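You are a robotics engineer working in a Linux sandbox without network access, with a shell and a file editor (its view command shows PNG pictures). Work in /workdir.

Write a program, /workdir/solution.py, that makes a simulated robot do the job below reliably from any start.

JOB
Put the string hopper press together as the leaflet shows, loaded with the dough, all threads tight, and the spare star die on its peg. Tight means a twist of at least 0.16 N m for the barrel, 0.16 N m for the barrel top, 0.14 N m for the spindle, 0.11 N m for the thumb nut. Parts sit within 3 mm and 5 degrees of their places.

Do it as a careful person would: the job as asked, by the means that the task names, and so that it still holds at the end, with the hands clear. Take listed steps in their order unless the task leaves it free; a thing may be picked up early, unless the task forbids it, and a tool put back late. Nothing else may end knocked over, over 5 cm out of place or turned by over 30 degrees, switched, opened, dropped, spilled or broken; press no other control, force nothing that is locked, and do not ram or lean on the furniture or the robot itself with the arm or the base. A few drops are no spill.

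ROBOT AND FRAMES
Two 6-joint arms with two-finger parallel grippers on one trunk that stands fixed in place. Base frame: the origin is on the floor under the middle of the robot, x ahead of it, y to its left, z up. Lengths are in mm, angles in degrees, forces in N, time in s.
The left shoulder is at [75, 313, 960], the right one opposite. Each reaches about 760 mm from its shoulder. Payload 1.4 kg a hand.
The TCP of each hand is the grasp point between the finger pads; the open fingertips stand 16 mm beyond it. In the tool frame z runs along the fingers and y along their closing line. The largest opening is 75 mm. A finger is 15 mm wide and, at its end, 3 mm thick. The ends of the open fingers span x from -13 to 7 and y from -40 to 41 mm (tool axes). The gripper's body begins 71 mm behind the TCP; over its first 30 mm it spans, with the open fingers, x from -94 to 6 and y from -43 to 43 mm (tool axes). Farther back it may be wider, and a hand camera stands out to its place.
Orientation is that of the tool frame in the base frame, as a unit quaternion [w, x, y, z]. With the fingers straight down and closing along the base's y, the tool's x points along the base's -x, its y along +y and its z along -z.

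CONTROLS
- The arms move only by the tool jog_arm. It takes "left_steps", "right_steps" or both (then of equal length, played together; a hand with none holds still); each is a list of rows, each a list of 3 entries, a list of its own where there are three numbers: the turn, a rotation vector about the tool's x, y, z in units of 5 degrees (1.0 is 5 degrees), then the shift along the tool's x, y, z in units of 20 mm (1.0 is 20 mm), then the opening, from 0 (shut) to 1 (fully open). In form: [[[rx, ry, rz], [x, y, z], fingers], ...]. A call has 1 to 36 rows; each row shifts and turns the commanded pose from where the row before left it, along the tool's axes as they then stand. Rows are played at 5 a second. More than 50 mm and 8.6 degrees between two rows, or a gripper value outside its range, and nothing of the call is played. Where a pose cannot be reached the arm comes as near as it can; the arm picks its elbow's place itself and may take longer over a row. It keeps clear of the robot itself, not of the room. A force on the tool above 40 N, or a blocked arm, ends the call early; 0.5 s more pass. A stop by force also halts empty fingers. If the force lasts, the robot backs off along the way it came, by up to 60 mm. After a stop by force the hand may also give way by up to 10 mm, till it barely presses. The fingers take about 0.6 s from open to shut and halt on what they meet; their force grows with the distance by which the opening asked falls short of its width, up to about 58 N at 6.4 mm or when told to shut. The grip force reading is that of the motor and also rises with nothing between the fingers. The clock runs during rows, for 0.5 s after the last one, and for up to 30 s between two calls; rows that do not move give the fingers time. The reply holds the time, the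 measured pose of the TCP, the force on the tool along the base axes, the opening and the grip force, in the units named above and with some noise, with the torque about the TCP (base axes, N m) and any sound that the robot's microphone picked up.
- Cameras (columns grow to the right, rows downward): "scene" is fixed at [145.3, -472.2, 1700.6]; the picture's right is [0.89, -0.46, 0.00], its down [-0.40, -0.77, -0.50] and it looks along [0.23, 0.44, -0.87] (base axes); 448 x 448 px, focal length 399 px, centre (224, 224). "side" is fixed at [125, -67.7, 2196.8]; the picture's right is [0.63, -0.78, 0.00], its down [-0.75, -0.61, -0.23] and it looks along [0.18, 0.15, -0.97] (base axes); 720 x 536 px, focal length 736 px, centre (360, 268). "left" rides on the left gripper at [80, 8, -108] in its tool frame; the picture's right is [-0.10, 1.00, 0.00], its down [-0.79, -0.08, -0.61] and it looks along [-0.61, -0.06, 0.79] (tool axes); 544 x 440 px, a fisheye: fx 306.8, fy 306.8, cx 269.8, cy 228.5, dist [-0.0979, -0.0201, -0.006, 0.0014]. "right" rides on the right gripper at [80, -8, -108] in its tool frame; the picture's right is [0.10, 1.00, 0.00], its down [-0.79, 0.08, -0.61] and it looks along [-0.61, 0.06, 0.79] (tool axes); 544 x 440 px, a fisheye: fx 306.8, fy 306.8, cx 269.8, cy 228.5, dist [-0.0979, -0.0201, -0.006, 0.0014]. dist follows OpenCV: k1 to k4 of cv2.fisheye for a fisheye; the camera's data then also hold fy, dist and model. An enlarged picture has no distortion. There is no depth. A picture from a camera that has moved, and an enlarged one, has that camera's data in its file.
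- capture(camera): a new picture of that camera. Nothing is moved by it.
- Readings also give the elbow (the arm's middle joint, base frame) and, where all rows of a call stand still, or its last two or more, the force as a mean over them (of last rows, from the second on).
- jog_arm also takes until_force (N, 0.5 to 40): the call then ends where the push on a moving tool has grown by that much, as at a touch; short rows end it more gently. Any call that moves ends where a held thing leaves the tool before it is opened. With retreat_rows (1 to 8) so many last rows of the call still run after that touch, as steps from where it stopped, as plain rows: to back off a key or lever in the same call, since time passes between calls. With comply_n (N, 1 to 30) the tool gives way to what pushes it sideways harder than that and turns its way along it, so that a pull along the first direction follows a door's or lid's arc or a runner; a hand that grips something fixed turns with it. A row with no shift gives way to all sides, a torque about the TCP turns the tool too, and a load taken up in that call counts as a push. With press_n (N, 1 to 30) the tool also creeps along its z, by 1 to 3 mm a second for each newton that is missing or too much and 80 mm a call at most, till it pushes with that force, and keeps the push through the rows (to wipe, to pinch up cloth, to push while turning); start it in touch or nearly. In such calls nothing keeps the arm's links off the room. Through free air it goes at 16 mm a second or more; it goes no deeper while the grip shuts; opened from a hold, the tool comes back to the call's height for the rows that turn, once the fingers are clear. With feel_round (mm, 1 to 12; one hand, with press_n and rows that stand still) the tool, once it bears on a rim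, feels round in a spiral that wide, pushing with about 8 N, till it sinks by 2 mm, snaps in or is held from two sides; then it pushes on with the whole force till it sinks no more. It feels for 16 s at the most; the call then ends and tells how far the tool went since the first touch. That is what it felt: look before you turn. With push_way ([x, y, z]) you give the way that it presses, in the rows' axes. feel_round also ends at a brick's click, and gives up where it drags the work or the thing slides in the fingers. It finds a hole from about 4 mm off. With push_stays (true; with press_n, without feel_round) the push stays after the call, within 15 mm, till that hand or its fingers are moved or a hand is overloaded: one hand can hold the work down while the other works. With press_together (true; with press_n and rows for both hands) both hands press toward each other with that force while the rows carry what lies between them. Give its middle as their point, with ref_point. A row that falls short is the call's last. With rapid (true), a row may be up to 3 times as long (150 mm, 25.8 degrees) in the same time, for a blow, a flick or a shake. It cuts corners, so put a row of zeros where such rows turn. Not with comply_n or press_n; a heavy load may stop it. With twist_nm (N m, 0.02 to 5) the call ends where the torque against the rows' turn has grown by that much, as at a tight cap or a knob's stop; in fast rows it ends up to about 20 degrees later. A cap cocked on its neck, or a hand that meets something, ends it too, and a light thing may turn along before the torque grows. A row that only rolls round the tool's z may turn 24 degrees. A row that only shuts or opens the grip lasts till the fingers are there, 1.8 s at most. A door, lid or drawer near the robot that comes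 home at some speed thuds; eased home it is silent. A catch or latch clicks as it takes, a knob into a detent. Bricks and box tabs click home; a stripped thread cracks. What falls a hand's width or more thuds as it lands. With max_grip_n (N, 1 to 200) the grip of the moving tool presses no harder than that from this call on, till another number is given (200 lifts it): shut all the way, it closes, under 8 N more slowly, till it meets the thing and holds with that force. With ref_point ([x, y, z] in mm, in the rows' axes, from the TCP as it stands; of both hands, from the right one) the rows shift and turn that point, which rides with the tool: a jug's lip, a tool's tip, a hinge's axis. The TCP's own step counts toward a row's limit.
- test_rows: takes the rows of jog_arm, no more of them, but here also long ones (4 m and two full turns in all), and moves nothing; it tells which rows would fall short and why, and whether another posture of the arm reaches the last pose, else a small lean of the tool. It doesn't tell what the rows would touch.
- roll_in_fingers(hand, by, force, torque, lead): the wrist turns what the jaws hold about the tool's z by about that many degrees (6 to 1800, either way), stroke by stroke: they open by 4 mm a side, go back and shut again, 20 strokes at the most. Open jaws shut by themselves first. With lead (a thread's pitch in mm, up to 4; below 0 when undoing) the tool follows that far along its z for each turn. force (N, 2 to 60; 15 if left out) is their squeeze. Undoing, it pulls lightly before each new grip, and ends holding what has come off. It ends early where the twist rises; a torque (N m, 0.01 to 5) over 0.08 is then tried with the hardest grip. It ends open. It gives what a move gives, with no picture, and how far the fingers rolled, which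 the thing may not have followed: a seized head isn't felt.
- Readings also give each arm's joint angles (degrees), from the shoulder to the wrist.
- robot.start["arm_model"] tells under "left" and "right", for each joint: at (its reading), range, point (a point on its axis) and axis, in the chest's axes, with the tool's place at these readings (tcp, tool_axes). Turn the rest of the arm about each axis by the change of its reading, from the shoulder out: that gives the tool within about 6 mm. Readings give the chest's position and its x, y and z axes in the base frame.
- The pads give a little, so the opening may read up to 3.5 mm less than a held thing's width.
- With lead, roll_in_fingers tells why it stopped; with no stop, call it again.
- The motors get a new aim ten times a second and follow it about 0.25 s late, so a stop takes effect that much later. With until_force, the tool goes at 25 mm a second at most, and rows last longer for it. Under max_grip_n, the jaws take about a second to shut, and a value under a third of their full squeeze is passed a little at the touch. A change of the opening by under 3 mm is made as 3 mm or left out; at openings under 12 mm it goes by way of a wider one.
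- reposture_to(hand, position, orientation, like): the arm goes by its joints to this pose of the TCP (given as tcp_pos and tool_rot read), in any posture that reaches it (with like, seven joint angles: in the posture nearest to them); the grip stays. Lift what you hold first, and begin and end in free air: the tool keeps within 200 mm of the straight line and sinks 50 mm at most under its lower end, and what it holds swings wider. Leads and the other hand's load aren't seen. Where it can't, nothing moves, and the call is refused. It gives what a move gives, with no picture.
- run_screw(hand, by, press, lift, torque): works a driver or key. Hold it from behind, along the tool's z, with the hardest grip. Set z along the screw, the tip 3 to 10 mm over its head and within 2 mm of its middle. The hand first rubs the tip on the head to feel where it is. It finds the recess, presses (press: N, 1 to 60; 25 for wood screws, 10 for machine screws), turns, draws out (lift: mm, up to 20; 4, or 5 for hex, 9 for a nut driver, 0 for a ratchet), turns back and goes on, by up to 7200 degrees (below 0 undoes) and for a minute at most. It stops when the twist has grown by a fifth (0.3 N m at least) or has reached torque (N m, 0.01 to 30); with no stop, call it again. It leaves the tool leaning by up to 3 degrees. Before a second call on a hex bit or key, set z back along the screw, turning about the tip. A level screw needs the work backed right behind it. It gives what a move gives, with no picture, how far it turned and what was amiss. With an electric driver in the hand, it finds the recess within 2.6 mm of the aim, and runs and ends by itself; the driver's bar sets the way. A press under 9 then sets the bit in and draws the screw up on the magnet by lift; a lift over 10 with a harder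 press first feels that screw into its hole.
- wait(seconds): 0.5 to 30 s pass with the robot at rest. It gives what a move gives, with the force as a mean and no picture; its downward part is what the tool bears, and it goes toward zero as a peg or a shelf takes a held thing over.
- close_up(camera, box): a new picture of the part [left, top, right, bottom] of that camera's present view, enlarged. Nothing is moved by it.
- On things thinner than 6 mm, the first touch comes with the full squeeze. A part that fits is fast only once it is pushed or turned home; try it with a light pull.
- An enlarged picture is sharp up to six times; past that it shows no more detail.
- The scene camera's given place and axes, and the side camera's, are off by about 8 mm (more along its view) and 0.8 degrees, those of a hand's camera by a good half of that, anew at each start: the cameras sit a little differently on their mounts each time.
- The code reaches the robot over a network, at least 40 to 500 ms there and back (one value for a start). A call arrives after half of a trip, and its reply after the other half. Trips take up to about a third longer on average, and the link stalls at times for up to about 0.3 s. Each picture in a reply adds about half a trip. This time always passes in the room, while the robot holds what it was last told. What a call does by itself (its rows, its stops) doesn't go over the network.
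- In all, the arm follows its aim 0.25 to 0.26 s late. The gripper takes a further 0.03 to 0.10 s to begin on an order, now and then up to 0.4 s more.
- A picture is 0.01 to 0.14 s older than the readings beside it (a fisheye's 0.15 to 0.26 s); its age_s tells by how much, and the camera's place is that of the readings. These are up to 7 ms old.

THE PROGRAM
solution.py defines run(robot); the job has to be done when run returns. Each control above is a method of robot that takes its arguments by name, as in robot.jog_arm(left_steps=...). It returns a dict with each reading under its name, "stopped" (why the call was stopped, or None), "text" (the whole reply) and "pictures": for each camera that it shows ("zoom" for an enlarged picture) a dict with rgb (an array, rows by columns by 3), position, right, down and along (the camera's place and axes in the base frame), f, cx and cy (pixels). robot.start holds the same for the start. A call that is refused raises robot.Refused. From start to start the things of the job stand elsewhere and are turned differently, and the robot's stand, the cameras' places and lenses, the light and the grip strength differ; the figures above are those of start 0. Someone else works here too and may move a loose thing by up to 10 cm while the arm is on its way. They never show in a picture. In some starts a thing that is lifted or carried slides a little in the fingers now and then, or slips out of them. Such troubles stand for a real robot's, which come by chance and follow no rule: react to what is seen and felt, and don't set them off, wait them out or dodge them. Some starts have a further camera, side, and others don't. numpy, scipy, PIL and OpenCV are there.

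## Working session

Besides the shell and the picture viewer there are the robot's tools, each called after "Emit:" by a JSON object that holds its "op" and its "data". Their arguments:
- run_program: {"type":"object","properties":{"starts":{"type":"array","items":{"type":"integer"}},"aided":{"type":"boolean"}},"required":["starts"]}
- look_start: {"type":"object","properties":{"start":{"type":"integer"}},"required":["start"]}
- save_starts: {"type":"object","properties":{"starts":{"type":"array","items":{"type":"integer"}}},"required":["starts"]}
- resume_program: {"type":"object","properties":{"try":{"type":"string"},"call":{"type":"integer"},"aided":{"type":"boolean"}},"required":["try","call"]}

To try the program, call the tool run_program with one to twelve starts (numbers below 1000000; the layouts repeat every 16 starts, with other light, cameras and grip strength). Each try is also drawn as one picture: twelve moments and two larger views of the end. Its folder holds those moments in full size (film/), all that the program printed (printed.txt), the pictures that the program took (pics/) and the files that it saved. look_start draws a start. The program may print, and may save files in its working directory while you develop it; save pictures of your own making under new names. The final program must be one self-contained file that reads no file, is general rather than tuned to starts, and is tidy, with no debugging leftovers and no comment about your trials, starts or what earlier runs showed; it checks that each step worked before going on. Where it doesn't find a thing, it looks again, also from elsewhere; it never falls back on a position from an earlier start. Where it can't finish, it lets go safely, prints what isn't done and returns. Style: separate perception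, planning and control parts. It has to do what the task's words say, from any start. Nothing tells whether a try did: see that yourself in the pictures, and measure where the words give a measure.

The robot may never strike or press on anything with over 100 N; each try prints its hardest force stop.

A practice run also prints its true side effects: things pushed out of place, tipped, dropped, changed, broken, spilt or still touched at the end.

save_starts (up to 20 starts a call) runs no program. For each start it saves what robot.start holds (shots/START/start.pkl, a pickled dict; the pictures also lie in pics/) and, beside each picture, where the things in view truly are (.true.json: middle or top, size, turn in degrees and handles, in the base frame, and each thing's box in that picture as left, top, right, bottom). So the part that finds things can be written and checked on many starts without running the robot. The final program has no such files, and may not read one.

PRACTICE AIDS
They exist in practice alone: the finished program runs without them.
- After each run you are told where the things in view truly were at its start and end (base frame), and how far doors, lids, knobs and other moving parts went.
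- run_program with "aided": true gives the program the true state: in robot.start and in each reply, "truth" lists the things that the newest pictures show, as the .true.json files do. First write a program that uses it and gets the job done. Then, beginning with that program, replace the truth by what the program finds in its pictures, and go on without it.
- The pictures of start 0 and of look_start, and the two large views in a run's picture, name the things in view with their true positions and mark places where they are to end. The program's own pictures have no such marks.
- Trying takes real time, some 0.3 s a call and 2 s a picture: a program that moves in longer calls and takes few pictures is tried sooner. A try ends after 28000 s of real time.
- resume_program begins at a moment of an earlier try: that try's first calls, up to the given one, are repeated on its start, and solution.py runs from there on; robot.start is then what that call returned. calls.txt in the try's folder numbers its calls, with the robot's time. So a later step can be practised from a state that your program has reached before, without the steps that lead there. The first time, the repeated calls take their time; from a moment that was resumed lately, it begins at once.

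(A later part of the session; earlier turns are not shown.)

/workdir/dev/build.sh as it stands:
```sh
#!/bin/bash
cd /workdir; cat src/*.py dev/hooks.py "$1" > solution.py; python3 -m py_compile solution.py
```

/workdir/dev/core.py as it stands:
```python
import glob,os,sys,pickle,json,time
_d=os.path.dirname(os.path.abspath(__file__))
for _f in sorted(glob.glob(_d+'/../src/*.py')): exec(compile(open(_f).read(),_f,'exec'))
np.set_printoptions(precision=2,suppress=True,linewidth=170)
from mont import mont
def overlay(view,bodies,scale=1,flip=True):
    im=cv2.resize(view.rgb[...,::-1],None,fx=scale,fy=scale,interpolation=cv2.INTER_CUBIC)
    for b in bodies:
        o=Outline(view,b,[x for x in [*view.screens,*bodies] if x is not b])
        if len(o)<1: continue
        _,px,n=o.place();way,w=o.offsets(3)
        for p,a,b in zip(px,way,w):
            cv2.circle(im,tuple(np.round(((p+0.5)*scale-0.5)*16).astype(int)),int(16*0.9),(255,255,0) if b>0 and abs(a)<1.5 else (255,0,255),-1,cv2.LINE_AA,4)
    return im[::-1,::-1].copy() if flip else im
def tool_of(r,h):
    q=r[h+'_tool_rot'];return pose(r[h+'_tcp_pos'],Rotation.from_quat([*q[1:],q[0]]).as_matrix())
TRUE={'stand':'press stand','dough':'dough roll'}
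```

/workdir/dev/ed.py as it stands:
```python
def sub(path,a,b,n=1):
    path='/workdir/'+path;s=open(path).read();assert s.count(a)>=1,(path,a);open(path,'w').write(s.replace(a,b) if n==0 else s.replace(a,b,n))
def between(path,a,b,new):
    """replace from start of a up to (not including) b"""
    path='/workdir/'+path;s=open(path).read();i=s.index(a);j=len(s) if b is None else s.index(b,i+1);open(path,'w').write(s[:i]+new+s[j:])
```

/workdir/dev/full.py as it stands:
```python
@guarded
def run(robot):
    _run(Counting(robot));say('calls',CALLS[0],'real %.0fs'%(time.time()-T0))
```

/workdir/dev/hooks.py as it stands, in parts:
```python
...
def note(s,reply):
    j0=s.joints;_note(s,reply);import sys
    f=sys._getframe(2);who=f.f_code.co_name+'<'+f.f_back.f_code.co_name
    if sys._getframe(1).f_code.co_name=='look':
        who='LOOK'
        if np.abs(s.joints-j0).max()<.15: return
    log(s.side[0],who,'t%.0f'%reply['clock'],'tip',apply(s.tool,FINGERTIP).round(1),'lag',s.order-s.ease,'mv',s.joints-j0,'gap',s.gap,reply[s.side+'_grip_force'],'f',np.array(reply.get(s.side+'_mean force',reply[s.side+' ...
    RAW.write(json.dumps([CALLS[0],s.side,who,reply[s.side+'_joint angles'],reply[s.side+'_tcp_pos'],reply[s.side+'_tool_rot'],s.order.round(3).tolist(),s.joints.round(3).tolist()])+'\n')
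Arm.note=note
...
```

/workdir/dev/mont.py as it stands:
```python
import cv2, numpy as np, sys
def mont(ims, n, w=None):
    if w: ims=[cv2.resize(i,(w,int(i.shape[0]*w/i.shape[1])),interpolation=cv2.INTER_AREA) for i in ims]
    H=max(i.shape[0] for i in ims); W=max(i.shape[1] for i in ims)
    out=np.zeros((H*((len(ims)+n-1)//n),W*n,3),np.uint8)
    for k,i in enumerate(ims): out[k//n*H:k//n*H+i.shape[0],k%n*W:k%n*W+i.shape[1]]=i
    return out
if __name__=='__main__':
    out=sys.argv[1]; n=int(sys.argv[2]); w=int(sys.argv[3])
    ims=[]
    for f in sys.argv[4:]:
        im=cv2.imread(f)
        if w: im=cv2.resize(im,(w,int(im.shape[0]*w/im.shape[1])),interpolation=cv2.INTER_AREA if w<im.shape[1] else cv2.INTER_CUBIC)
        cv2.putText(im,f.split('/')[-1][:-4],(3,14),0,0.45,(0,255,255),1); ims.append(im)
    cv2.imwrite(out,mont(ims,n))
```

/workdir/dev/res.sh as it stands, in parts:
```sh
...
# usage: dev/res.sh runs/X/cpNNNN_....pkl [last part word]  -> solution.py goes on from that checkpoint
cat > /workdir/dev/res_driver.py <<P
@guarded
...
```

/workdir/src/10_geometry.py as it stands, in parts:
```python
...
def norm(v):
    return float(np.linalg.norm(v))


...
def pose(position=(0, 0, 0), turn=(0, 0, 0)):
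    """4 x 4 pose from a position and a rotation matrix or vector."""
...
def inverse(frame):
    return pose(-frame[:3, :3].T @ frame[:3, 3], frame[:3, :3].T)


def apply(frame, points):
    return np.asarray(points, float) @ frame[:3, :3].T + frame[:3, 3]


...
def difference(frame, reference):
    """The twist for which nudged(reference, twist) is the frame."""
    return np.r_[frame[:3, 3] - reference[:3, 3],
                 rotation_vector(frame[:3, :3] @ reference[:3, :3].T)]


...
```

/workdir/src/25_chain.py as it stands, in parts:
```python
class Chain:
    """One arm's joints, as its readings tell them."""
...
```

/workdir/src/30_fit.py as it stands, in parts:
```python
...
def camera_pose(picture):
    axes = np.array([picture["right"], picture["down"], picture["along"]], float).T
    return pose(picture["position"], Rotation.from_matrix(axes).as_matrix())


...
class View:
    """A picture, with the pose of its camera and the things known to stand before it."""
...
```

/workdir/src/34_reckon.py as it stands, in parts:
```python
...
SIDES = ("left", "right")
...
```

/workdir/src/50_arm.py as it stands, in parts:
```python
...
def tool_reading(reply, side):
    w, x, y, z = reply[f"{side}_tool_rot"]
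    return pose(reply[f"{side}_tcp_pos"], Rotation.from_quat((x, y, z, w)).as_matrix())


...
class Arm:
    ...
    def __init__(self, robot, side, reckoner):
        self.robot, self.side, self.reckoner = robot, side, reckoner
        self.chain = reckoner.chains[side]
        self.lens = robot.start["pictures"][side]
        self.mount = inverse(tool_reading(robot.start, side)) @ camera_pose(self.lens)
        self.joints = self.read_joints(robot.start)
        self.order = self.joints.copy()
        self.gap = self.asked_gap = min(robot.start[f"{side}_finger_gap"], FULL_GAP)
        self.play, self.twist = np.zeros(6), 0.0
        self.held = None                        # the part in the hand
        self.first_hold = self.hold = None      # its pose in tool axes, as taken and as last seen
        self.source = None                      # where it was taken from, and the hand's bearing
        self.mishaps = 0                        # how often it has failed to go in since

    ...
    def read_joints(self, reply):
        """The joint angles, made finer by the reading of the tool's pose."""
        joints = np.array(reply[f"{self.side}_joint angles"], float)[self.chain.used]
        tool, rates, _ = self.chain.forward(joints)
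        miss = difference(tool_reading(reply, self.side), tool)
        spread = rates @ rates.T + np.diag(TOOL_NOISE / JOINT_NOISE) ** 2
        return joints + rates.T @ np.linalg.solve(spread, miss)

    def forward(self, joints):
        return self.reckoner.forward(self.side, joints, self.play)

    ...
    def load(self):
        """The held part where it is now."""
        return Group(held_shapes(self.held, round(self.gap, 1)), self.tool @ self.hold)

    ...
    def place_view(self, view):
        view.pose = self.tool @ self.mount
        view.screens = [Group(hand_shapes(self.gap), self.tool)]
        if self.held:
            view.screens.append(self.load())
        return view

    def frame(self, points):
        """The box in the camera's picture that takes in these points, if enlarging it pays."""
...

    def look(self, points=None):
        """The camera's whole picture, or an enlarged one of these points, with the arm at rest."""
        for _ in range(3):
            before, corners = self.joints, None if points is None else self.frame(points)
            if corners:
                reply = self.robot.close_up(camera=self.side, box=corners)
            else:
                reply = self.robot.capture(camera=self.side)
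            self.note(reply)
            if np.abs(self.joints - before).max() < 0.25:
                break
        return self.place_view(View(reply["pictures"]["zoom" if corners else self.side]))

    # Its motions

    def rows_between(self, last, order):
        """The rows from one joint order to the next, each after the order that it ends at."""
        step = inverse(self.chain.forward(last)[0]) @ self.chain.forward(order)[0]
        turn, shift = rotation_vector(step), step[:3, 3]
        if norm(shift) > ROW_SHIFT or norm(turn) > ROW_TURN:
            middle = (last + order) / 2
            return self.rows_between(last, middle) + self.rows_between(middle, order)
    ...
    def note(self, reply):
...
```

Emit:
{"op": "run_program", "data": {"starts": [22,25,17,26], "aided": true}}

```text
start 22: the program ran to its end; ended at 9 s after 5 calls; force stops 0; side effects: none; picture: runs/050_start22/film.png
truly, at the start (base frame, mm): press stand middle [500.0, 110.0, 761.0], turned 93.0 degrees; brass die middle [412.0, 320.0, 735.0], turned -89.0 degrees; star die middle [411.0, 425.0, 735.0], turned -89.0 degrees; dough roll middle [561.0, 414.0, 751.0], turned -116.0 degrees; piston middle [393.0, -106.0, 736.0], turned -88.0 degrees; cross handle middle [469.0, -153.0, 731.0], turned -88.0 degrees; barrel middle [547.0, -101.0, 765.0], turned -88.0 degrees; barrel top middle [514.0, 323.0, 742.0], turned -18.0 degrees; spindle middle [550.0, -206.0, 769.0], turned -88.0 degrees; thumb nut middle [395.0, -211.0, 736.0], turned -88.0 degrees; parts tray middle [477.0, 381.0, 727.0], turned -89.0 degrees; yellow t-shirt middle [532.0, 700.0, 742.0], its own corners (two of the hem, then the upper outer ends) [[481.0, 676.0, 723.0],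 [536.0, 706.0, 722.0], [565.0, 638.0, 721.0], [488.0, 815.0, 721.0]], the middle of its top edge [578.0, 735.0, 722.0], 22% lying open; parts tray middle [469.0, -163.0, 733.0], turned -88.0 degrees
truly, at the end (base frame, mm): press stand middle [500.0, 110.0, 761.0], turned 93.0 degrees; brass die middle [412.0, 320.0, 735.0], turned -89.0 degrees; star die middle [411.0, 425.0, 735.0], turned -89.0 degrees; dough roll middle [561.0, 414.0, 751.0], turned -116.0 degrees; piston middle [393.0, -106.0, 736.0], turned -88.0 degrees; cross handle middle [469.0, -153.0, 731.0], turned -88.0 degrees; barrel middle [547.0, -101.0, 765.0], turned -88.0 degrees; barrel top middle [514.0, 323.0, 742.0], turned -18.0 degrees; spindle middle [550.0, -206.0, 769.0], turned -88.0 degrees; thumb nut middle [395.0, -211.0, 736.0], turned -88.0 degrees; parts tray middle [477.0, 381.0, 727.0], turned -89.0 degrees; parts tray middle [469.0, -163.0, 733.0], turned -88.0 degrees; leaflet middle [820.0, 28.0, 853.0], turned -99.0 degrees
[ WARN:0@1.865] global loadsave.cpp:1063 imwrite_ Unsupported depth image for selected encoder is fallbacked to CV_8U.
run:2441 run:2482 run:2356 g:2467 prepare:1961 persist:2319 g:2467 learn_arm:1926 look:1644 note:2410 note:1693 read_joints:1585 KeyError: 'left_joint angles'

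start 25: the program ran to its end; ended at 9 s after 5 calls; force stops 0; side effects: none; picture: runs/050_start25/film.png
truly, at the start (base frame, mm): press stand middle [520.0, 152.0, 761.0], turned -103.0 degrees; brass die middle [368.0, 375.0, 735.0], turned -85.0 degrees; star die middle [359.0, 480.0, 735.0], turned -85.0 degrees; dough roll middle [496.0, 453.0, 751.0], turned 43.0 degrees; piston middle [335.0, -72.0, 736.0], turned -81.0 degrees; cross handle middle [417.0, -111.0, 731.0], turned -81.0 degrees; barrel middle [489.0, -49.0, 765.0], turned -81.0 degrees; barrel top middle [456.0, 348.0, 742.0], turned -107.0 degrees; spindle middle [504.0, -153.0, 769.0], turned -81.0 degrees; thumb nut middle [351.0, -176.0, 736.0], turned -81.0 degrees; parts tray middle [418.0, -121.0, 733.0], turned -81.0 degrees; parts tray middle [427.0, 441.0, 727.0], turned -85.0 degrees
truly, at the end (base frame, mm): press stand middle [520.0, 152.0, 761.0], turned -103.0 degrees; brass die middle [368.0, 375.0, 735.0], turned -85.0 degrees; star die middle [359.0, 480.0, 735.0], turned -85.0 degrees; dough roll middle [496.0, 453.0, 751.0], turned 43.0 degrees; piston middle [335.0, -72.0, 736.0], turned -81.0 degrees; cross handle middle [417.0, -111.0, 731.0], turned -81.0 degrees; barrel middle [489.0, -49.0, 765.0], turned -81.0 degrees; barrel top middle [456.0, 348.0, 742.0], turned -107.0 degrees; spindle middle [504.0, -153.0, 769.0], turned -81.0 degrees; thumb nut middle [351.0, -176.0, 736.0], turned -81.0 degrees; leaflet middle [783.0, 233.0, 853.0], turned -93.0 degrees; parts tray middle [427.0, 441.0, 727.0], turned -85.0 degrees; parts tray middle [418.0, -121.0, 733.0], turned -81.0 degrees
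[ WARN:0@1.668] global loadsave.cpp:1063 imwrite_ Unsupported depth image for selected encoder is fallbacked to CV_8U.
run:2441 run:2482 run:2356 g:2467 prepare:1961 persist:2319 g:2467 learn_arm:1926 look:1644 note:2410 note:1693 read_joints:1585 KeyError: 'left_joint angles'

start 17: the program ran to its end; ended at 12 s after 5 calls; force stops 0; side effects: none; picture: runs/050_start17/film.png
truly, at the start (base frame, mm): press stand middle [513.0, 50.0, 761.0], turned -79.0 degrees; brass die middle [312.0, 243.0, 735.0], turned -87.0 degrees; star die middle [307.0, 348.0, 735.0], turned -87.0 degrees; dough roll middle [386.0, 327.0, 751.0], turned -103.0 degrees; piston middle [303.0, -156.0, 736.0], turned -88.0 degrees; cross handle middle [380.0, -203.0, 731.0], turned -88.0 degrees; barrel middle [457.0, -150.0, 765.0], turned -88.0 degrees; barrel top middle [432.0, 233.0, 742.0], turned 72.0 degrees; spindle middle [462.0, -255.0, 769.0], turned -88.0 degrees; thumb nut middle [307.0, -261.0, 736.0], turned -88.0 degrees; parts tray middle [380.0, -213.0, 733.0], turned -88.0 degrees; parts tray middle [374.0, 306.0, 727.0], turned -87.0 degrees; leaflet middle [720.0, 109.0, 853.0], turned -92.0 degrees
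truly, at the end (base frame, mm): press stand middle [513.0, 50.0, 761.0], turned -79.0 degrees; brass die middle [312.0, 243.0, 735.0], turned -87.0 degrees; star die middle [307.0, 348.0, 735.0], turned -87.0 degrees; dough roll middle [386.0, 327.0, 751.0], turned -103.0 degrees; piston middle [303.0, -156.0, 736.0], turned -88.0 degrees; cross handle middle [380.0, -203.0, 731.0], turned -88.0 degrees; barrel middle [457.0, -150.0, 765.0], turned -88.0 degrees; barrel top middle [432.0, 233.0, 742.0], turned 72.0 degrees; spindle middle [462.0, -255.0, 769.0], turned -88.0 degrees; thumb nut middle [307.0, -261.0, 736.0], turned -88.0 degrees; leaflet middle [720.0, 109.0, 853.0], turned -92.0 degrees; parts tray middle [374.0, 306.0, 727.0], turned -87.0 degrees; parts tray middle [380.0, -213.0, 733.0], turned -88.0 degrees
[ WARN:0@1.666] global loadsave.cpp:1063 imwrite_ Unsupported depth image for selected encoder is fallbacked to CV_8U.
run:2441 run:2482 run:2356 g:2467 prepare:1961 persist:2319 g:2467 learn_arm:1926 look:1644 note:2410 note:1693 read_joints:1585 KeyError: 'left_joint angles'

start 26: the program ran to its end; ended at 10 s after 5 calls; force stops 0; side effects: none; picture: runs/050_start26/film.png
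truly, at the start (base frame, mm): press stand middle [582.0, -41.0, 761.0], turned -111.0 degrees; brass die middle [415.0, 155.0, 735.0], turned -90.0 degrees; star die middle [415.0, 260.0, 735.0], turned -90.0 degrees; dough roll middle [555.0, 287.0, 751.0], turned -38.0 degrees; piston middle [400.0, -246.0, 736.0], turned -88.0 degrees; cross handle middle [477.0, -293.0, 731.0], turned -88.0 degrees; barrel middle [555.0, -240.0, 765.0], turned -88.0 degrees; barrel top middle [590.0, 141.0, 742.0], turned 56.0 degrees; spindle middle [559.0, -345.0, 769.0], turned -88.0 degrees; thumb nut middle [404.0, -351.0, 736.0], turned -88.0 degrees; parts tray middle [477.0, -303.0, 733.0], turned -88.0 degrees; yellow t-shirt middle [532.0, 550.0, 742.0], its own corners (two of the hem, then the upper outer ends) [[481.0, 526.0, 723.0], [536.0, 556.0, 722.0], [565.0, 488.0, 721.0], [488.0, 665.0, 721.0]], the middle of its top edge [577.0, 585.0, 722.0], 22% lying open; parts tray middle [480.0, 215.0, 727.0], turned -90.0 degrees
truly, at the end (base frame, mm): press stand middle [582.0, -41.0, 761.0], turned -111.0 degrees; brass die middle [415.0, 155.0, 735.0], turned -90.0 degrees; star die middle [415.0, 260.0, 735.0], turned -90.0 degrees; dough roll middle [555.0, 287.0, 751.0], turned -38.0 degrees; piston middle [400.0, -246.0, 736.0], turned -88.0 degrees; cross handle middle [477.0, -293.0, 731.0], turned -88.0 degrees; barrel middle [555.0, -240.0, 765.0], turned -88.0 degrees; barrel top middle [590.0, 141.0, 742.0], turned 56.0 degrees; spindle middle [559.0, -345.0, 769.0], turned -88.0 degrees; thumb nut middle [404.0, -351.0, 736.0], turned -88.0 degrees; parts tray middle [480.0, 215.0, 727.0], turned -90.0 degrees; parts tray middle [477.0, -303.0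, 733.0], turned -88.0 degrees; leaflet middle [831.0, 71.0, 853.0], turned -92.0 degrees
[ WARN:0@1.711] global loadsave.cpp:1063 imwrite_ Unsupported depth image for selected encoder is fallbacked to CV_8U.
run:2441 run:2482 run:2356 g:2467 prepare:1961 persist:2319 g:2467 learn_arm:1926 look:1644 note:2410 note:1693 read_joints:1585 KeyError: 'left_joint angles'
```

```bash
cd /workdir; python3 - <<'EOF'
import sys
sys.path.insert(0,'/workdir/dev')
from ed import *
A='src/50_arm.py'
between(A,'    def look(','    # Its motions','''    def look(self, points=None):
        """The camera's whole picture, or an enlarged one of these points, with the arm at rest."""
        for _ in range(3):
            corners = None if points is None else self.frame(points)
            if corners:
                view = View(self.robot.close_up(camera=self.side, box=corners)["pictures"]["zoom"])
            else:
                view = View(self.robot.capture(camera=self.side)["pictures"][self.side])
            if norm(apply(self.chain.forward(self.joints)[0], self.given_eye) - view.eye) < 0.8:
                break
            self.note(self.robot.wait(seconds=0.5))
        return self.place_view(view)

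''')
sub(A,'''        self.joints = self.read_joints(robot.start)
''','''        self.given_eye = self.mount[:3, 3]
        self.joints = self.read_joints(robot.start)
''')
H='dev/hooks.py'
sub(H,"\n        if np.abs(s.joints-j0).max()<.15: return\n","\n")
EOF
grep -n "LOOK" dev/hooks.py; dev/build.sh dev/full.py; grep -n "imwrite" dev/hooks.py
```

```text
48:        who='LOOK'
40:        cv2.imwrite('v%04d.jpg'%view.n,im,[1,92])
```

```bash
cd /workdir; sed -i "s/cv2.imwrite('v%04d.jpg'%view.n,im,\[1,92\])/cv2.imwrite('v%04d.jpg'%view.n,im.astype(np.uint8),[1,92])/" dev/hooks.py; dev/build.sh dev/full.py
```

```text
(no output)
```

Emit:
{"op": "run_program", "data": {"starts": [22,25], "aided": true}}

```text
start 22: the program ran to its end; ended at 1662 s after 1107 calls; force stops 0; side effects: none; picture: runs/051_start22/film.png
truly, at the start (base frame, mm): press stand middle [500.0, 110.0, 761.0], turned 93.0 degrees; brass die middle [412.0, 320.0, 735.0], turned -89.0 degrees; star die middle [411.0, 425.0, 735.0], turned -89.0 degrees; dough roll middle [561.0, 414.0, 751.0], turned -116.0 degrees; piston middle [393.0, -106.0, 736.0], turned -88.0 degrees; cross handle middle [469.0, -153.0, 731.0], turned -88.0 degrees; barrel middle [547.0, -101.0, 765.0], turned -88.0 degrees; barrel top middle [514.0, 323.0, 742.0], turned -18.0 degrees; spindle middle [550.0, -206.0, 769.0], turned -88.0 degrees; thumb nut middle [395.0, -211.0, 736.0], turned -88.0 degrees; parts tray middle [477.0, 381.0, 727.0], turned -89.0 degrees; yellow t-shirt middle [532.0, 700.0, 742.0], its own corners (two of the hem, then the upper outer ends) [[481.0, 676.0, 723.0], [536.0, 706.0, 722.0], [565.0, 638.0, 721.0], [488.0, 815.0, 721.0]], the middle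 of its top edge [578.0, 735.0, 722.0], 22% lying open; parts tray middle [469.0, -163.0, 733.0], turned -88.0 degrees
truly, at the end (base frame, mm): press stand middle [398.0, 84.0, 761.0], turned 100.0 degrees; brass die middle [394.0, 109.0, 800.0], turned -126.0 degrees; star die middle [409.0, 22.0, 741.0], turned -148.0 degrees; dough roll middle [394.0, 109.0, 829.0], turned -167.0 degrees; piston middle [394.0, 109.0, 868.0], turned -69.0 degrees; cross handle middle [393.0, 109.0, 961.0], turned -101.0 degrees; barrel middle [394.0, 109.0, 831.0], turned -34.0 degrees; barrel top middle [394.0, 109.0, 880.0], turned 11.0 degrees; spindle middle [394.0, 109.0, 927.0], turned -12.0 degrees; thumb nut middle [394.0, 109.0, 974.0], turned -34.0 degrees; parts tray middle [477.0, 381.0, 727.0], turned -89.0 degrees; parts tray middle [469.0, -163.0, 733.0], turned -88.0 degrees; yellow t-shirt middle [532.0, 700.0, 742.0], its own corners (two of the hem, then the upper outer ends) [[481.0, 676.0, 723.0], [536.0, 706.0, 722.0], [565.0, 638.0, 721.0], [488.0, 815.0, 721.0]], the middle of its top edge [578.0, 735.0, 722.0], 22% lying open
The press is together, and the star die is on its peg.
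calls 1107 real 2151s

start 25: the program ran to its end; ended at 1669 s after 1070 calls; force stops 0; side effects: none; picture: runs/051_start25/film.png
truly, at the start (base frame, mm): press stand middle [520.0, 152.0, 761.0], turned -103.0 degrees; brass die middle [368.0, 375.0, 735.0], turned -85.0 degrees; star die middle [359.0, 480.0, 735.0], turned -85.0 degrees; dough roll middle [496.0, 453.0, 751.0], turned 43.0 degrees; piston middle [335.0, -72.0, 736.0], turned -81.0 degrees; cross handle middle [417.0, -111.0, 731.0], turned -81.0 degrees; barrel middle [489.0, -49.0, 765.0], turned -81.0 degrees; barrel top middle [456.0, 348.0, 742.0], turned -107.0 degrees; spindle middle [504.0, -153.0, 769.0], turned -81.0 degrees; thumb nut middle [351.0, -176.0, 736.0], turned -81.0 degrees; parts tray middle [418.0, -121.0, 733.0], turned -81.0 degrees; parts tray middle [427.0, 441.0, 727.0], turned -85.0 degrees
truly, at the end (base frame, mm): press stand middle [332.0, 123.0, 761.0], turned -101.0 degrees; brass die middle [327.0, 98.0, 800.0], turned -134.0 degrees; star die middle [343.0, 186.0, 741.0], turned -77.0 degrees; dough roll middle [328.0, 101.0, 829.0], turned -16.0 degrees; piston middle [327.0, 99.0, 868.0], turned -65.0 degrees; cross handle middle [327.0, 98.0, 961.0], turned -89.0 degrees; barrel middle [327.0, 98.0, 831.0], turned 5.0 degrees; barrel top middle [327.0, 98.0, 880.0], turned -90.0 degrees; spindle middle [327.0, 98.0, 927.0], turned 1.0 degrees; thumb nut middle [327.0, 98.0, 974.0], turned -22.0 degrees; parts tray middle [427.0, 441.0, 727.0], turned -85.0 degrees; parts tray middle [418.0, -121.0, 733.0], turned -81.0 degrees; yellow t-shirt middle [482.0, 750.0, 742.0], its own corners (two of the hem,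 then the upper outer ends) [[431.0, 727.0, 723.0], [486.0, 756.0, 722.0], [514.0, 688.0, 721.0], [438.0, 865.0, 721.0]], the middle of its top edge [527.0, 785.0, 722.0], 22% lying open
Attempt 1 to fit the barrel top failed: the barrel top is not where it was.
Attempt 1 to fit the thumb nut failed: a move was stopped: stopped in row 5 (right hand): the held thing left the tool; the commanded pose is now the measured one.
The press is together, and the star die is on its peg.
calls 1070 real 2085s
```

```bash
cd /workdir/runs/051_start25; grep "WATCH\|TROUBLE\|TEXT" dev.log | grep -v "reposture_to None\|see_thread" | cut -c1-200; grep -c LOOK dev.log
```

```text
[19] WATCH learn_arm None  None 
[71] WATCH learn_arm None  None 
[87] WATCH prepare None  None 
[112] WATCH drag_stand None  None 
[112] WATCH draw_stand_near None  None 
[128] WATCH take star die  off [ 15. 294.] z 31 yaw 16 tilt 0 stand [327.  98.] -101 
[131] WATCH bring star die  off [-8.  2.] z 42 yaw 24 tilt 0 stand [327.  98.] -101 38.40896753287001
[148] WATCH put_in star die  off [-1.  0.] z 21 yaw 24 tilt 2 stand [327.  98.] -101 
[150] WATCH place star die est z 19.8 off [-1.  0.] z 20 yaw 24 tilt 0 stand [327.  98.] -101 
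[151] WATCH confirm star die est z 19.8 off [-1.  0.] z 20 yaw 24 tilt 0 stand [327.  98.] -101 
[151] WATCH fit star die est z 19.8 off [-1.  0.] z 20 yaw 24 tilt 0 stand [327.  98.] -101 
[165] WATCH take brass die  off [ 40. 278.] z 30 yaw 16 tilt 0 stand [327.  98.] -101 
[168] WATCH bring brass die  off [1. 3.] z 97 yaw -34 tilt 0 stand [327.  98.] -101 -36.26888164362889
[174] WATCH put_in brass die  off [-0. -0.] z 86 yaw -33 tilt 0 stand [327.  98.] -101 
[176] WATCH place brass die est z 79.0 off [-0. -0.] z 79 yaw -33 tilt 0 stand [327.  98.] -101 
[177] WATCH confirm brass die est z 79.0 off [-0. -0.] z 79 yaw -33 tilt 0 stand [327.  98.] -101 
[177] WATCH fit brass die est z 79.0 off [-0. -0.] z 79 yaw -33 tilt 0 stand [327.  98.] -101 
[198] WATCH take barrel  off [ 160. -149.] z 15 yaw 20 tilt 1 stand [327.  98.] -101 
[206] WATCH bring barrel  off [-2.  1.] z 93 yaw 105 tilt 1 stand [327.  98.] -101 116.01148642230837
[240] WATCH put_in barrel  off [-0. -0.] z 76 yaw 106 tilt 0 stand [327.  98.] -101 
[242] WATCH start_thread barrel  off [-0. -0.] z 75 yaw -43 tilt 0 stand [327.  98.] -101 75.16666666666667
[244] WATCH place barrel est z 75.2 off [-0. -0.] z 75 yaw -43 tilt 0 stand [327.  98.] -101 
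[311] WATCH tighten barrel est z 70.2 off [-0. -0.] z 71 yaw -60 tilt 0 stand [327.  98.] -101 False
[353] WATCH tighten barrel est z 70.2 off [-0. -0.] z 70 yaw 149 tilt 0 stand [327.  98.] -101 False
[376] WATCH tighten barrel est z 70.2 off [-0. -0.] z 70 yaw 106 tilt 0 stand [327.  98.] -101 True
[380] WATCH confirm barrel est z 70.0 off [-0. -0.] z 70 yaw 106 tilt 0 stand [327.  98.] -101 
[381] WATCH screw_home barrel est z 70.0 off [-0. -0.] z 70 yaw 106 tilt 0 stand [327.  98.] -101 
[381] WATCH fit barrel est z 70.0 off [-0. -0.] z 70 yaw 106 tilt 0 stand [327.  98.] -101 
[393] WATCH take dough  off [168. 354.] z 19 yaw 144 tilt 0 stand [327.  98.] -101 
[396] WATCH bring dough  off [-0.  4.] z 163 yaw 89 tilt 1 stand [327.  98.] -101 -36.18418637505244
[413] WATCH put_in dough  off [-1.  2.] z 114 yaw 89 tilt 1 stand [327.  98.] -101 
[415] WATCH place dough est z 82.0 off [1. 3.] z 82 yaw 85 tilt 0 stand [327.  98.] -101 
[416] WATCH confirm dough est z 82.0 off [1. 3.] z 82 yaw 85 tilt 0 stand [327.  98.] -101 
[416] WATCH fit dough est z 82.0 off [1. 3.] z 82 yaw 85 tilt 0 stand [327.  98.] -101 
[437] WATCH take piston  off [   6. -172.] z 18 yaw 20 tilt 1 stand [327.  98.] -101 
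[445] WATCH bring piston  off [-0. -2.] z 161 yaw 36 tilt 1 stand [327.  98.] -101 55.75033550868449
[489] WATCH put_in piston  off [-0.  1.] z 136 yaw 36 tilt 0 stand [327.  98.] -101 
[491] WATCH place piston est z 136.0 off [-0.  1.] z 136 yaw 36 tilt 0 stand [327.  98.] -101 
[497] WATCH confirm piston est z 136.0 off [-0.  1.] z 136 yaw 36 tilt 0 stand [327.  98.] -101 
[497] WATCH fit piston est z 136.0 off [-0.  1.] z 136 yaw 36 tilt 0 stand [327.  98.] -101 
[502] TROUBLE take barrel top the barrel top is not where it was ([513.0, 385.0, 742.0], [724.0, 760.0], -108.0, 0)
[502] TROUBLE fit barrel top the barrel top is not where it was ([513.0, 385.0, 742.0], [724.0, 760.0], -108.0, 0)
[505] WATCH step_back None  None 
[508] WATCH locate barrel top  off [186. 287.] z 4 yaw -7 tilt 0 stand [327.  98.] -101 
[517] WATCH take barrel top  off [183. 287.] z 18 yaw -2 tilt 0 stand [327.  98.] -101 
[520] WATCH bring barrel top  off [-1.  1.] z 160 yaw 11 tilt 1 stand [327.  98.] -101 23.809471169670857
[530] WATCH put_in barrel top  off [-0. -0.] z 148 yaw 11 tilt 0 stand [327.  98.] -101 
[532] WATCH start_thread barrel top  off [-0. -0.] z 147 yaw -138 tilt 0 stand [327.  98.] -101 147.16666666666666
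[534] WATCH place barrel top est z 147.2 off [-0. -0.] z 147 yaw -138 tilt 0 stand [327.  98.] -101 
[587] WATCH tighten barrel top est z 142.3 off [-0. -0.] z 142 yaw 14 tilt 0 stand [327.  98.] -101 True
[591] WATCH confirm barrel top est z 142.0 off [-0. -0.] z 142 yaw 14 tilt 0 stand [327.  98.] -101 
[592] WATCH screw_home barrel top est z 142.0 off [-0. -0.] z 142 yaw 14 tilt 0 stand [327.  98.] -101 
[592] WATCH fit barrel top est z 142.0 off [-0. -0.] z 142 yaw 14 tilt 0 stand [327.  98.] -101 
[617] WATCH take spindle  off [ 176. -251.] z 35 yaw 19 tilt 1 stand [327.  98.] -101 
[625] WATCH bring spindle  off [ 3. -3.] z 191 yaw 105 tilt 0 stand [327.  98.] -101 105.74912862084716
[651] WATCH put_in spindle  off [-0. -0.] z 174 yaw 105 tilt 0 stand [327.  98.] -101 
[653] WATCH start_thread spindle  off [-0. -0.] z 173 yaw -5 tilt 0 stand [327.  98.] -101 173.08751825477
[655] WATCH place spindle est z 173.1 off [-0. -0.] z 173 yaw -5 tilt 0 stand [327.  98.] -101 
[744] WATCH tighten spindle est z 162.4 off [-0. -0.] z 162 yaw 102 tilt 0 stand [327.  98.] -101 True
[748] WATCH confirm spindle est z 162.0 off [-0. -0.] z 162 yaw 102 tilt 0 stand [327.  98.] -101 
[750] WATCH screw_home spindle est z 162.0 off [-0. -0.] z 162 yaw 102 tilt 0 stand [327.  98.] -101 
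[750] WATCH fit spindle est z 162.0 off [-0. -0.] z 162 yaw 102 tilt 0 stand [327.  98.] -101 
[775] WATCH take cross handle  off [  88. -209.] z 20 yaw 20 tilt 1 stand [327.  98.] -101 
[783] WATCH bring cross handle  off [ 1. -0.] z 265 yaw 13 tilt 0 stand [327.  98.] -101 92.99999988189566
[839] WATCH put_in cross handle  off [1. 1.] z 235 yaw 13 tilt 1 stand [327.  98.] -101 
[841] WATCH place cross handle est z 234.0 off [-0.  1.] z 234 yaw 13 tilt 0 stand [327.  98.] -101 
[847] WATCH confirm cross handle est z 234.0 off [-0.  1.] z 234 yaw 13 tilt 0 stand [327.  98.] -101 
[847] WATCH fit cross handle est z 234.0 off [-0.  1.] z 234 yaw 13 tilt 0 stand [327.  98.] -101 
[866] WATCH take thumb nut  off [  24. -276.] z 21 yaw 19 tilt 0 stand [327.  98.] -101 
[868] TEXT jog_arm stopped in row 5 (right hand): the held thing left the tool; the commanded pose is now the measured one ['stopped in row 5 (right hand): the held thing left the tool; the commanded 
[869] TROUBLE bring thumb nut a move was stopped: stopped in row 5 (right hand): the held thing left the tool; the commanded pose is now the measured one ([368.0, -172.0, 736.0], [724.0, 748.0], -90.0
[869] TROUBLE place thumb nut a move was stopped: stopped in row 5 (right hand): the held thing left the tool; the commanded pose is now the measured one ([368.0, -172.0, 736.0], [724.0, 748.0], -90.0
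[869] TROUBLE fit thumb nut a move was stopped: stopped in row 5 (right hand): the held thing left the tool; the commanded pose is now the measured one ([368.0, -172.0, 736.0], [724.0, 748.0], -90.0, 
[872] WATCH step_back thumb nut  off [  41. -270.] z 4 yaw 11 tilt 0 stand [327.  98.] -101 
[880] WATCH locate thumb nut  off [  41. -270.] z 4 yaw 11 tilt 0 stand [327.  98.] -101 
[899] WATCH take thumb nut  off [  40. -272.] z 21 yaw 12 tilt 1 stand [327.  98.] -101 
[907] WATCH bring thumb nut  off [ 2. -3.] z 262 yaw 88 tilt 3 stand [327.  98.] -101 95.7720724502642
[939] WATCH put_in thumb nut  off [-0. -0.] z 248 yaw 89 tilt 0 stand [327.  98.] -101 
[941] WATCH start_thread thumb nut  off [-0. -0.] z 247 yaw -5 tilt 0 stand [327.  98.] -101 247.73692245787478
[943] WATCH place thumb nut est z 247.7 off [-0. -0.] z 247 yaw -5 tilt 0 stand [327.  98.] -101 
[1063] WATCH tighten thumb nut est z 242.1 off [-0. -0.] z 242 yaw 79 tilt 0 stand [327.  98.] -101 True
[1067] WATCH confirm thumb nut est z 242.0 off [-0. -0.] z 242 yaw 79 tilt 0 stand [327.  98.] -101 
[1068] WATCH screw_home thumb nut est z 242.0 off [-0. -0.] z 242 yaw 79 tilt 0 stand [327.  98.] -101 
[1068] WATCH fit thumb nut est z 242.0 off [-0. -0.] z 242 yaw 79 tilt 0 stand [327.  98.] -101 
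[1068] WATCH put_back None  None 
145
```

View /workdir/runs/051_start25/film.png

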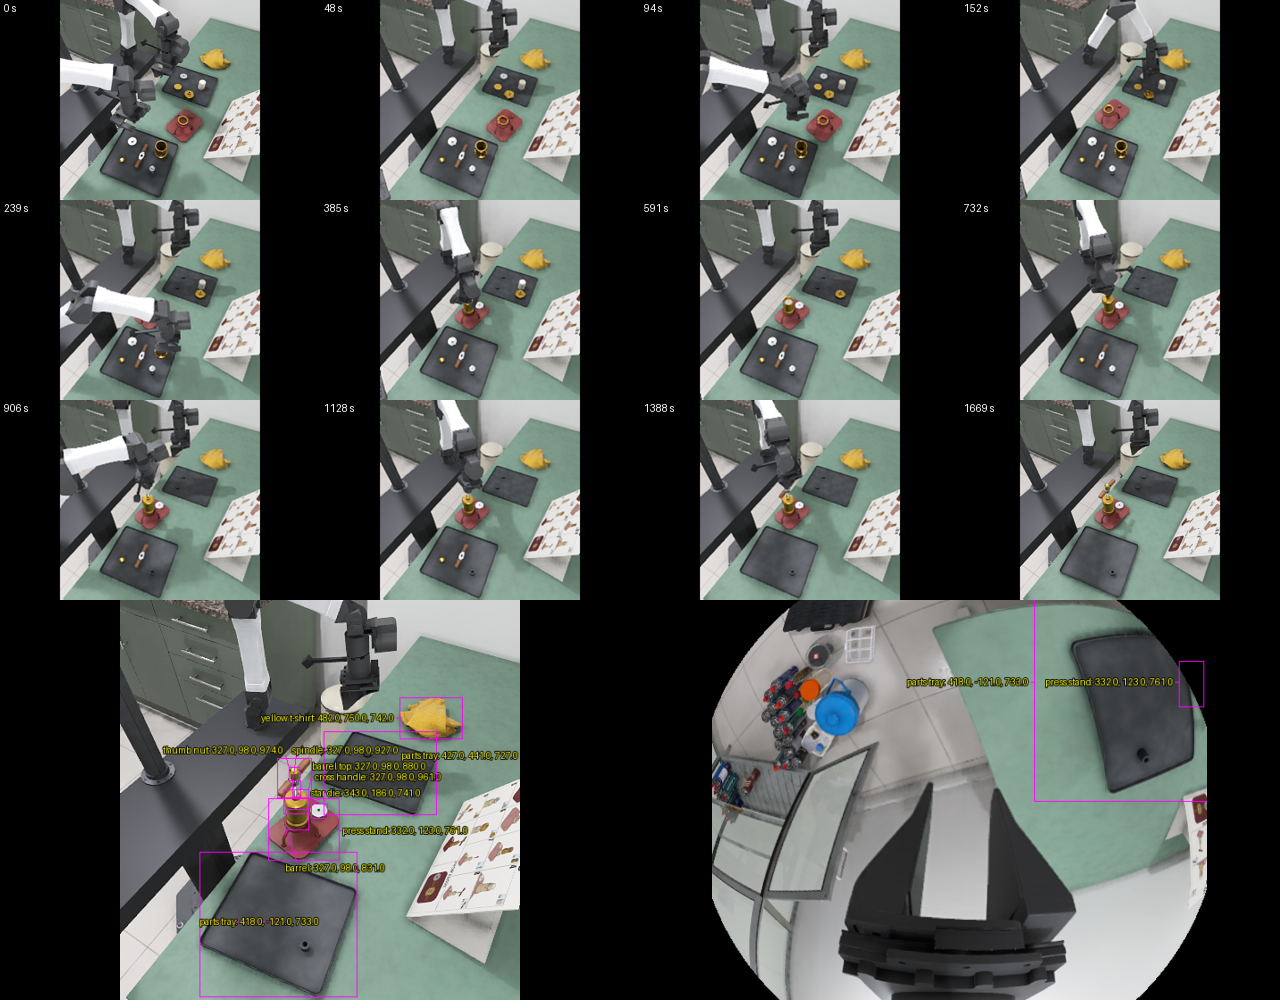

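```bash
cd /workdir/runs/051_start25; grep LOOK dev.log | sed -n '1,8p;60,66p' | cut -c1-170; python3 - <<'EOF'
import sys,json,pickle
sys.path.insert(0,'/workdir/dev')
from core import *
d=pickle.load(open('cp0087_prepare_.pkl','rb'));st=d['start']
ch={s:Chain(st['arm_model'][s],pose(st['chest position'])) for s in SIDES}
D={s:[] for s in SIDES};E={s:[] for s in SIDES}
for l in open('raw.log'):
    n,s,who,j,p,q,o,f=json.loads(l)
    t=tool_reading({s+'_tcp_pos':p,s+'_tool_rot':q},s)
    D[s].append(difference(t,ch[s].forward(np.array(j)[ch[s].used])[0]));E[s].append(difference(t,ch[s].forward(np.array(f))[0]))
for s in SIDES: print(s,np.mean(D[s],0),np.std(D[s],0),'\n',np.mean(E[s],0),np.std(E[s],0),np.abs(E[s]).max(0))
EOF
```

```text
[31] r LOOK t54 tip [478.1  89.7 868.9] lag [ 0.19  0.97 -0.7   0.02  0.04 -0.35] mv [ 0.01  0.03 -0.07  0.03 -0.    0.  ] gap 75.1 0.0 f [-6.6 -6.1 -1.6] m [0.03, 0.02, 
[33] r LOOK t55 tip [478.1  89.8 868.9] lag [ 0.18  0.95 -0.67  0.01  0.04 -0.35] mv [ 0.01  0.02 -0.04  0.   -0.    0.  ] gap 75.1 0.0 f [-6.3 -6.4 -1.2] m [0.02, -0.03,
[35] r LOOK t57 tip [478.1  89.8 869. ] lag [ 0.18  0.96 -0.66  0.01  0.04 -0.35] mv [-0.   -0.01 -0.    0.   -0.    0.  ] gap 75.1 0.0 f [-6.5 -6.3 -1.3] m [0.03, -0.05,
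[37] r LOOK t58 tip [478.1  89.9 869. ] lag [ 0.17  0.95 -0.66  0.02  0.04 -0.35] mv [ 0.01  0.   -0.01 -0.01 -0.    0.  ] gap 75.1 0.1 f [-6.4 -6.3 -1.2] m [0.07, -0.02,
[39] r LOOK t59 tip [478.1  90.  869. ] lag [ 0.17  0.95 -0.66  0.04  0.03 -0.35] mv [ 0.01  0.   -0.   -0.02  0.01  0.  ] gap 75.1 0.0 f [-6.  -5.8 -1.4] m [0.03, 0.01, 
[41] r LOOK t61 tip [478.1  90.  869. ] lag [ 0.17  0.95 -0.66  0.04  0.03 -0.35] mv [0. 0. 0. 0. 0. 0.] gap 75.1 0.1 f [-5.8 -6.  -1.1] m [0.04, -0.02, -0.04]
[43] r LOOK t65 tip [489.7  85.2 865.8] lag [ 0.16  0.91 -0.59  0.01  0.04 -0.32] mv [ 0.01  0.04 -0.06  0.02 -0.   -0.03] gap 75.1 0.1 f [-5.5 -5.6 -1.1] m [0.03, 0.01, 
[45] r LOOK t66 tip [489.7  85.2 865.8] lag [ 0.16  0.91 -0.59  0.01  0.04 -0.32] mv [0. 0. 0. 0. 0. 0.] gap 75.1 0.2 f [-5.6 -5.3 -0.7] m [0.05, 0.0, -0.03]
[481] r LOOK t654 tip [332.9 100.8 886.4] lag [-0.05 -0.01 -0.3   0.11 -0.03 -0.08] mv [0. 0. 0. 0. 0. 0.] gap 15.1 30.6 f [3.4 4.7 0.7] m [-0.06, 0.03, -0.01]
[484] r LOOK t659 tip [331.5  98.9 876.5] lag [-0.01  0.99 -0.36  0.16 -0.01  0.02] mv [-0.   -0.02  0.06 -0.04 -0.    0.  ] gap 15.1 31.1 f [-0.1  0.4  0.8] m [-0.03, 0.
[486] r LOOK t660 tip [331.5  98.8 876.4] lag [-0.01  0.99 -0.37  0.15 -0.01  0.03] mv [-0.01  0.01  0.01  0.01  0.   -0.  ] gap 15.1 30.9 f [0.2 0.3 0.4] m [-0.03, -0.03
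[488] r LOOK t662 tip [331.4  98.7 876.3] lag [-0.01  0.97 -0.38  0.14  0.01  0.02] mv [ 0.    0.01  0.    0.01 -0.02  0.  ] gap 15.1 30.9 f [-0.1  0.3  0.7] m [-0.09, 0.
[493] r LOOK t668 tip [329.   94.5 895.2] lag [-0.02 -0.78 -0.5   0.39 -0.02 -0.01] mv [-0.01 -0.02 -0.01  0.    0.   -0.  ] gap 26.2 0.1 f [-0.7 -0.8 -2.4] m [0.05, -0.0
[495] r LOOK t670 tip [329.   94.6 895.3] lag [-0.02 -0.78 -0.49  0.39 -0.02 -0.01] mv [ 0.01 -0.01 -0.01 -0.01 -0.    0.  ] gap 26.2 0.0 f [-0.5 -0.9 -2.4] m [0.09, -0.0
[497] r LOOK t671 tip [329.   94.7 895.5] lag [-0.03 -0.78 -0.43  0.36 -0.03 -0.01] mv [ 0.01  0.   -0.06  0.04  0.02 -0.  ] gap 26.2 0.0 f [-0.7 -0.9 -1.9] m [0.07, -0.0
left [-0.12 -0.01 -0.08 -0.    0.    0.  ] [0.23 0.25 0.22 0.06 0.06 0.06] 
 [-0.01 -0.   -0.01 -0.01 -0.02  0.01] [0.02 0.02 0.02 0.04 0.04 0.04] [0.07 0.07 0.06 0.12 0.16 0.1 ]
right [-0.1  -0.08 -0.05 -0.   -0.01 -0.01] [0.25 0.22 0.27 0.06 0.07 0.06] 
 [-0.01 -0.01 -0.    0.01 -0.02 -0.01] [0.02 0.02 0.02 0.05 0.05 0.04] [0.07 0.06 0.08 0.16 0.14 0.13]
```

```bash
cd /workdir/runs/051_start25; cat > /workdir/dev/t15.py <<'EOF'
import sys,json,pickle,glob
from core import *
for run in sys.argv[1:]:
  os.chdir('/workdir/runs/'+run)
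  d=pickle.load(open(glob.glob('cp*_prepare_.pkl')[0],'rb'));st=d['start']
  ch={s:Chain(st['arm_model'][s],pose(st['chest position'])) for s in SIDES}
  raw=[json.loads(l) for l in open('raw.log')]
  f=open('looks.pkl','rb');E={s:[] for s in SIDES};seen=set()
  while True:
    try:r=pickle.load(f)
    except EOFError:break
    pr=[x for x in raw if x[0]<r['n'] and x[1]==r['side']]
    if not pr or r['n'] in seen: continue
    seen.add(r['n'])
    E[r['side']].append(apply(inverse(ch[r['side']].forward(np.array(pr[-1][7]))[0]),r['position']))
  for s in SIDES:
    e=np.array(E[s]);print(s,(inverse(tool_reading(st,s))@camera_pose(st['pictures'][s]))[:3,3],np.median(e,0),e.std(0),np.percentile(np.linalg.norm(e-np.median(e,0),axis=1),[50,90,99]))
EOF
cd /workdir/dev; sed -i '1i import os' t15.py; python3 t15.py 051_start25 051_start22; cat ../runs/051_start25/pics/*right.json | head -c 600
```

```text
left [  79.7     7.93 -108.17] [  79.46    7.95 -108.22] [0.17 0.24 0.15] [0.32 0.45 0.62]
right [  78.75   -8.35 -107.59] [  80.42   -8.86 -107.84] [0.66 0.34 0.36] [0.8  1.11 1.31]
left [  80.49    7.48 -108.2 ] [  80.      7.51 -108.28] [0.17 0.23 0.15] [0.25 0.54 0.76]
right [  80.64   -6.59 -107.46] [  79.33   -6.67 -107.32] [0.49 0.18 0.36] [0.33 1.37 1.48]
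{"position": [245.5, -86.4, 1056.2], "right": [-0.103, 0.9946, 0.0102], "down": [0.7863, 0.0751, 0.6132], "along": [0.6092, 0.0712, -0.7898], "f": 306.8, "cx": 269.8, "cy": 228.5, "fy": 306.8, "dist": [-0.0979, -0.0201, -0.006, 0.0014], "model": "fisheye", "age_s": 0.228}{"position": [394.3, -3.3, 946.1], "right": [-0.7566, 0.653, -0.0352], "down": [0.2697, 0.3605, 0.8929], "along": [0.5958, 0.666, -0.4489], "f": 306.8, "cx": 269.8, "cy": 228.5, "fy": 306.8, "dist": [-0.0979, -0.0201, -0.006, 0.0014], "model": "fisheye", "age_s": 0.204}{"position": [394.4, -3.3, 946.1], "right": [-0.7566, 0.65
```

```bash
cd /workdir; sed -i 's/ - view.eye) < 0.8:/ - view.eye) < 2.5:/' src/50_arm.py; cd runs/051_start25; grep "^\[86[2-9]\]\|^\[87[0-2]\]" dev.log | grep -v "WATCH\|TROUBLE\|fit " | cut -c1-230; grep -n "^ *86[5-9]" calls.txt | cut -c1-200; cd ..; grep -l "left the tool" */dev.log
```

```text
[862] r LOOK t1271 tip [ 361.6 -176.9  738.5] lag [ 0.38  0.63 -0.6   0.19  0.61  0.56] mv [0. 0. 0. 0. 0. 0.] gap 44.0 0.0 f [-1.  -0.9  2.3] m [-0.04, 0.09, 0.06]
[864] r LOOK t1272 tip [ 361.6 -176.9  738.5] lag [ 0.38  0.63 -0.6   0.19  0.61  0.56] mv [0. 0. 0. 0. 0. 0.] gap 44.0 0.0 f [-1.1 -1.2  2.3] m [-0.01, 0.02, 0.03]
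[865] r set_gap<close t1275 tip [ 361.6 -176.8  738.5] lag [ 0.2   0.62 -0.37 -0.3   0.28  0.36] mv [ 0.18  0.01 -0.23  0.49  0.33  0.2 ] gap 20.2 41.1 f [-1.4 -1.1  1.2] m [0.01, -0.04, 0.0]
[866] r follow<slide t1276 tip [ 360.6 -177.6  755.5] lag [ 0.06 -0.86 -0.31  0.11 -0.   -0.09] mv [-0.15 -4.49 -0.79  5.59 -0.04  0.01] gap 20.2 40.8 f [-0.2  0.2 -5.1] m [0.05, -0.09, 0.02]
[866] CHECKPOINT cp0866_take_nut 866 real 1619s
[867] r relax<travel t1277 tip [ 360.5 -178.   755. ] lag [ 0.04 -0.08 -0.    0.01 -0.02  0.02] mv [-0.04  0.08  0.   -0.01  0.02 -0.02] gap 20.2 40.9 f [ 0.6 -0.3  1.4] m [0.01, 0.08, -0.01]
[868] TEXT jog_arm stopped in row 5 (right hand): the held thing left the tool; the commanded pose is now the measured one ['stopped in row 5 (right hand): the held thing left the tool; the commanded pose is now the measured one']
[868] r follow<travel t1281 tip [ 393.3 -164.4  826.4] lag [ 29.11  23.7  -77.39  59.46 -21.08 -40.29] mv [ -0.39  -7.68 -13.59  20.91  -0.29  -0.38] gap 12.4 0.1 f [ 0.2  1.  -0.3] m [0.01, 0.01, -0.04]
[869] r send<follow t1282 tip [ 393.7 -164.1  826.6] lag [ 0.02 -0.    0.01  0.1   0.1   0.  ] mv [-0.02  0.   -0.01 -0.1  -0.1  -0.  ] gap 12.4 0.1 f [-0.7  0.3  0.3] m [-0.03, 0.05, -0.04]
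[870] r relax<step_back t1283 tip [ 393.6 -163.9  826.6] lag [-0.04  0.01 -0.01  0.01 -0.02 -0.01] mv [ 0.04 -0.01  0.01 -0.01  0.02  0.01] gap 12.4 0.0 f [-0.7 -0.3 -0.1] m [-0.01, 0.0, 0.01]
[871] r set_gap<step_back t1284 tip [ 393.9 -163.8  826.6] lag [-0.03 -0.13 -0.11 -0.13 -0.02 -0.  ] mv [-0.01  0.02  0.   -0.09 -0.03  0.  ] gap 22.4 0.1 f [0.3 0.1 0.3] m [-0.02, 0.05, -0.04]
[872] r follow<slide t1286 tip [ 381.7 -168.7  853.3] lag [-0.05 -0.83  0.31  0.49 -0.07 -0.07] mv [-0.04 -6.56 -0.01  6.29  0.02 -0.01] gap 22.4 0.2 f [ 3.6  1.6 -1.2] m [0.02, -0.04, 0.01]
865:865 1274.6 s jog_arm
866:866 1276.4 s jog_arm
867:867 1277.3 s jog_arm
868:868 1280.9 s jog_arm
869:869 1281.8 s reposture_to
037_start10/dev.log
039_start10/dev.log
039_start11/dev.log
048_start1/dev.log
048_start4/dev.log
051_start25/dev.log
```

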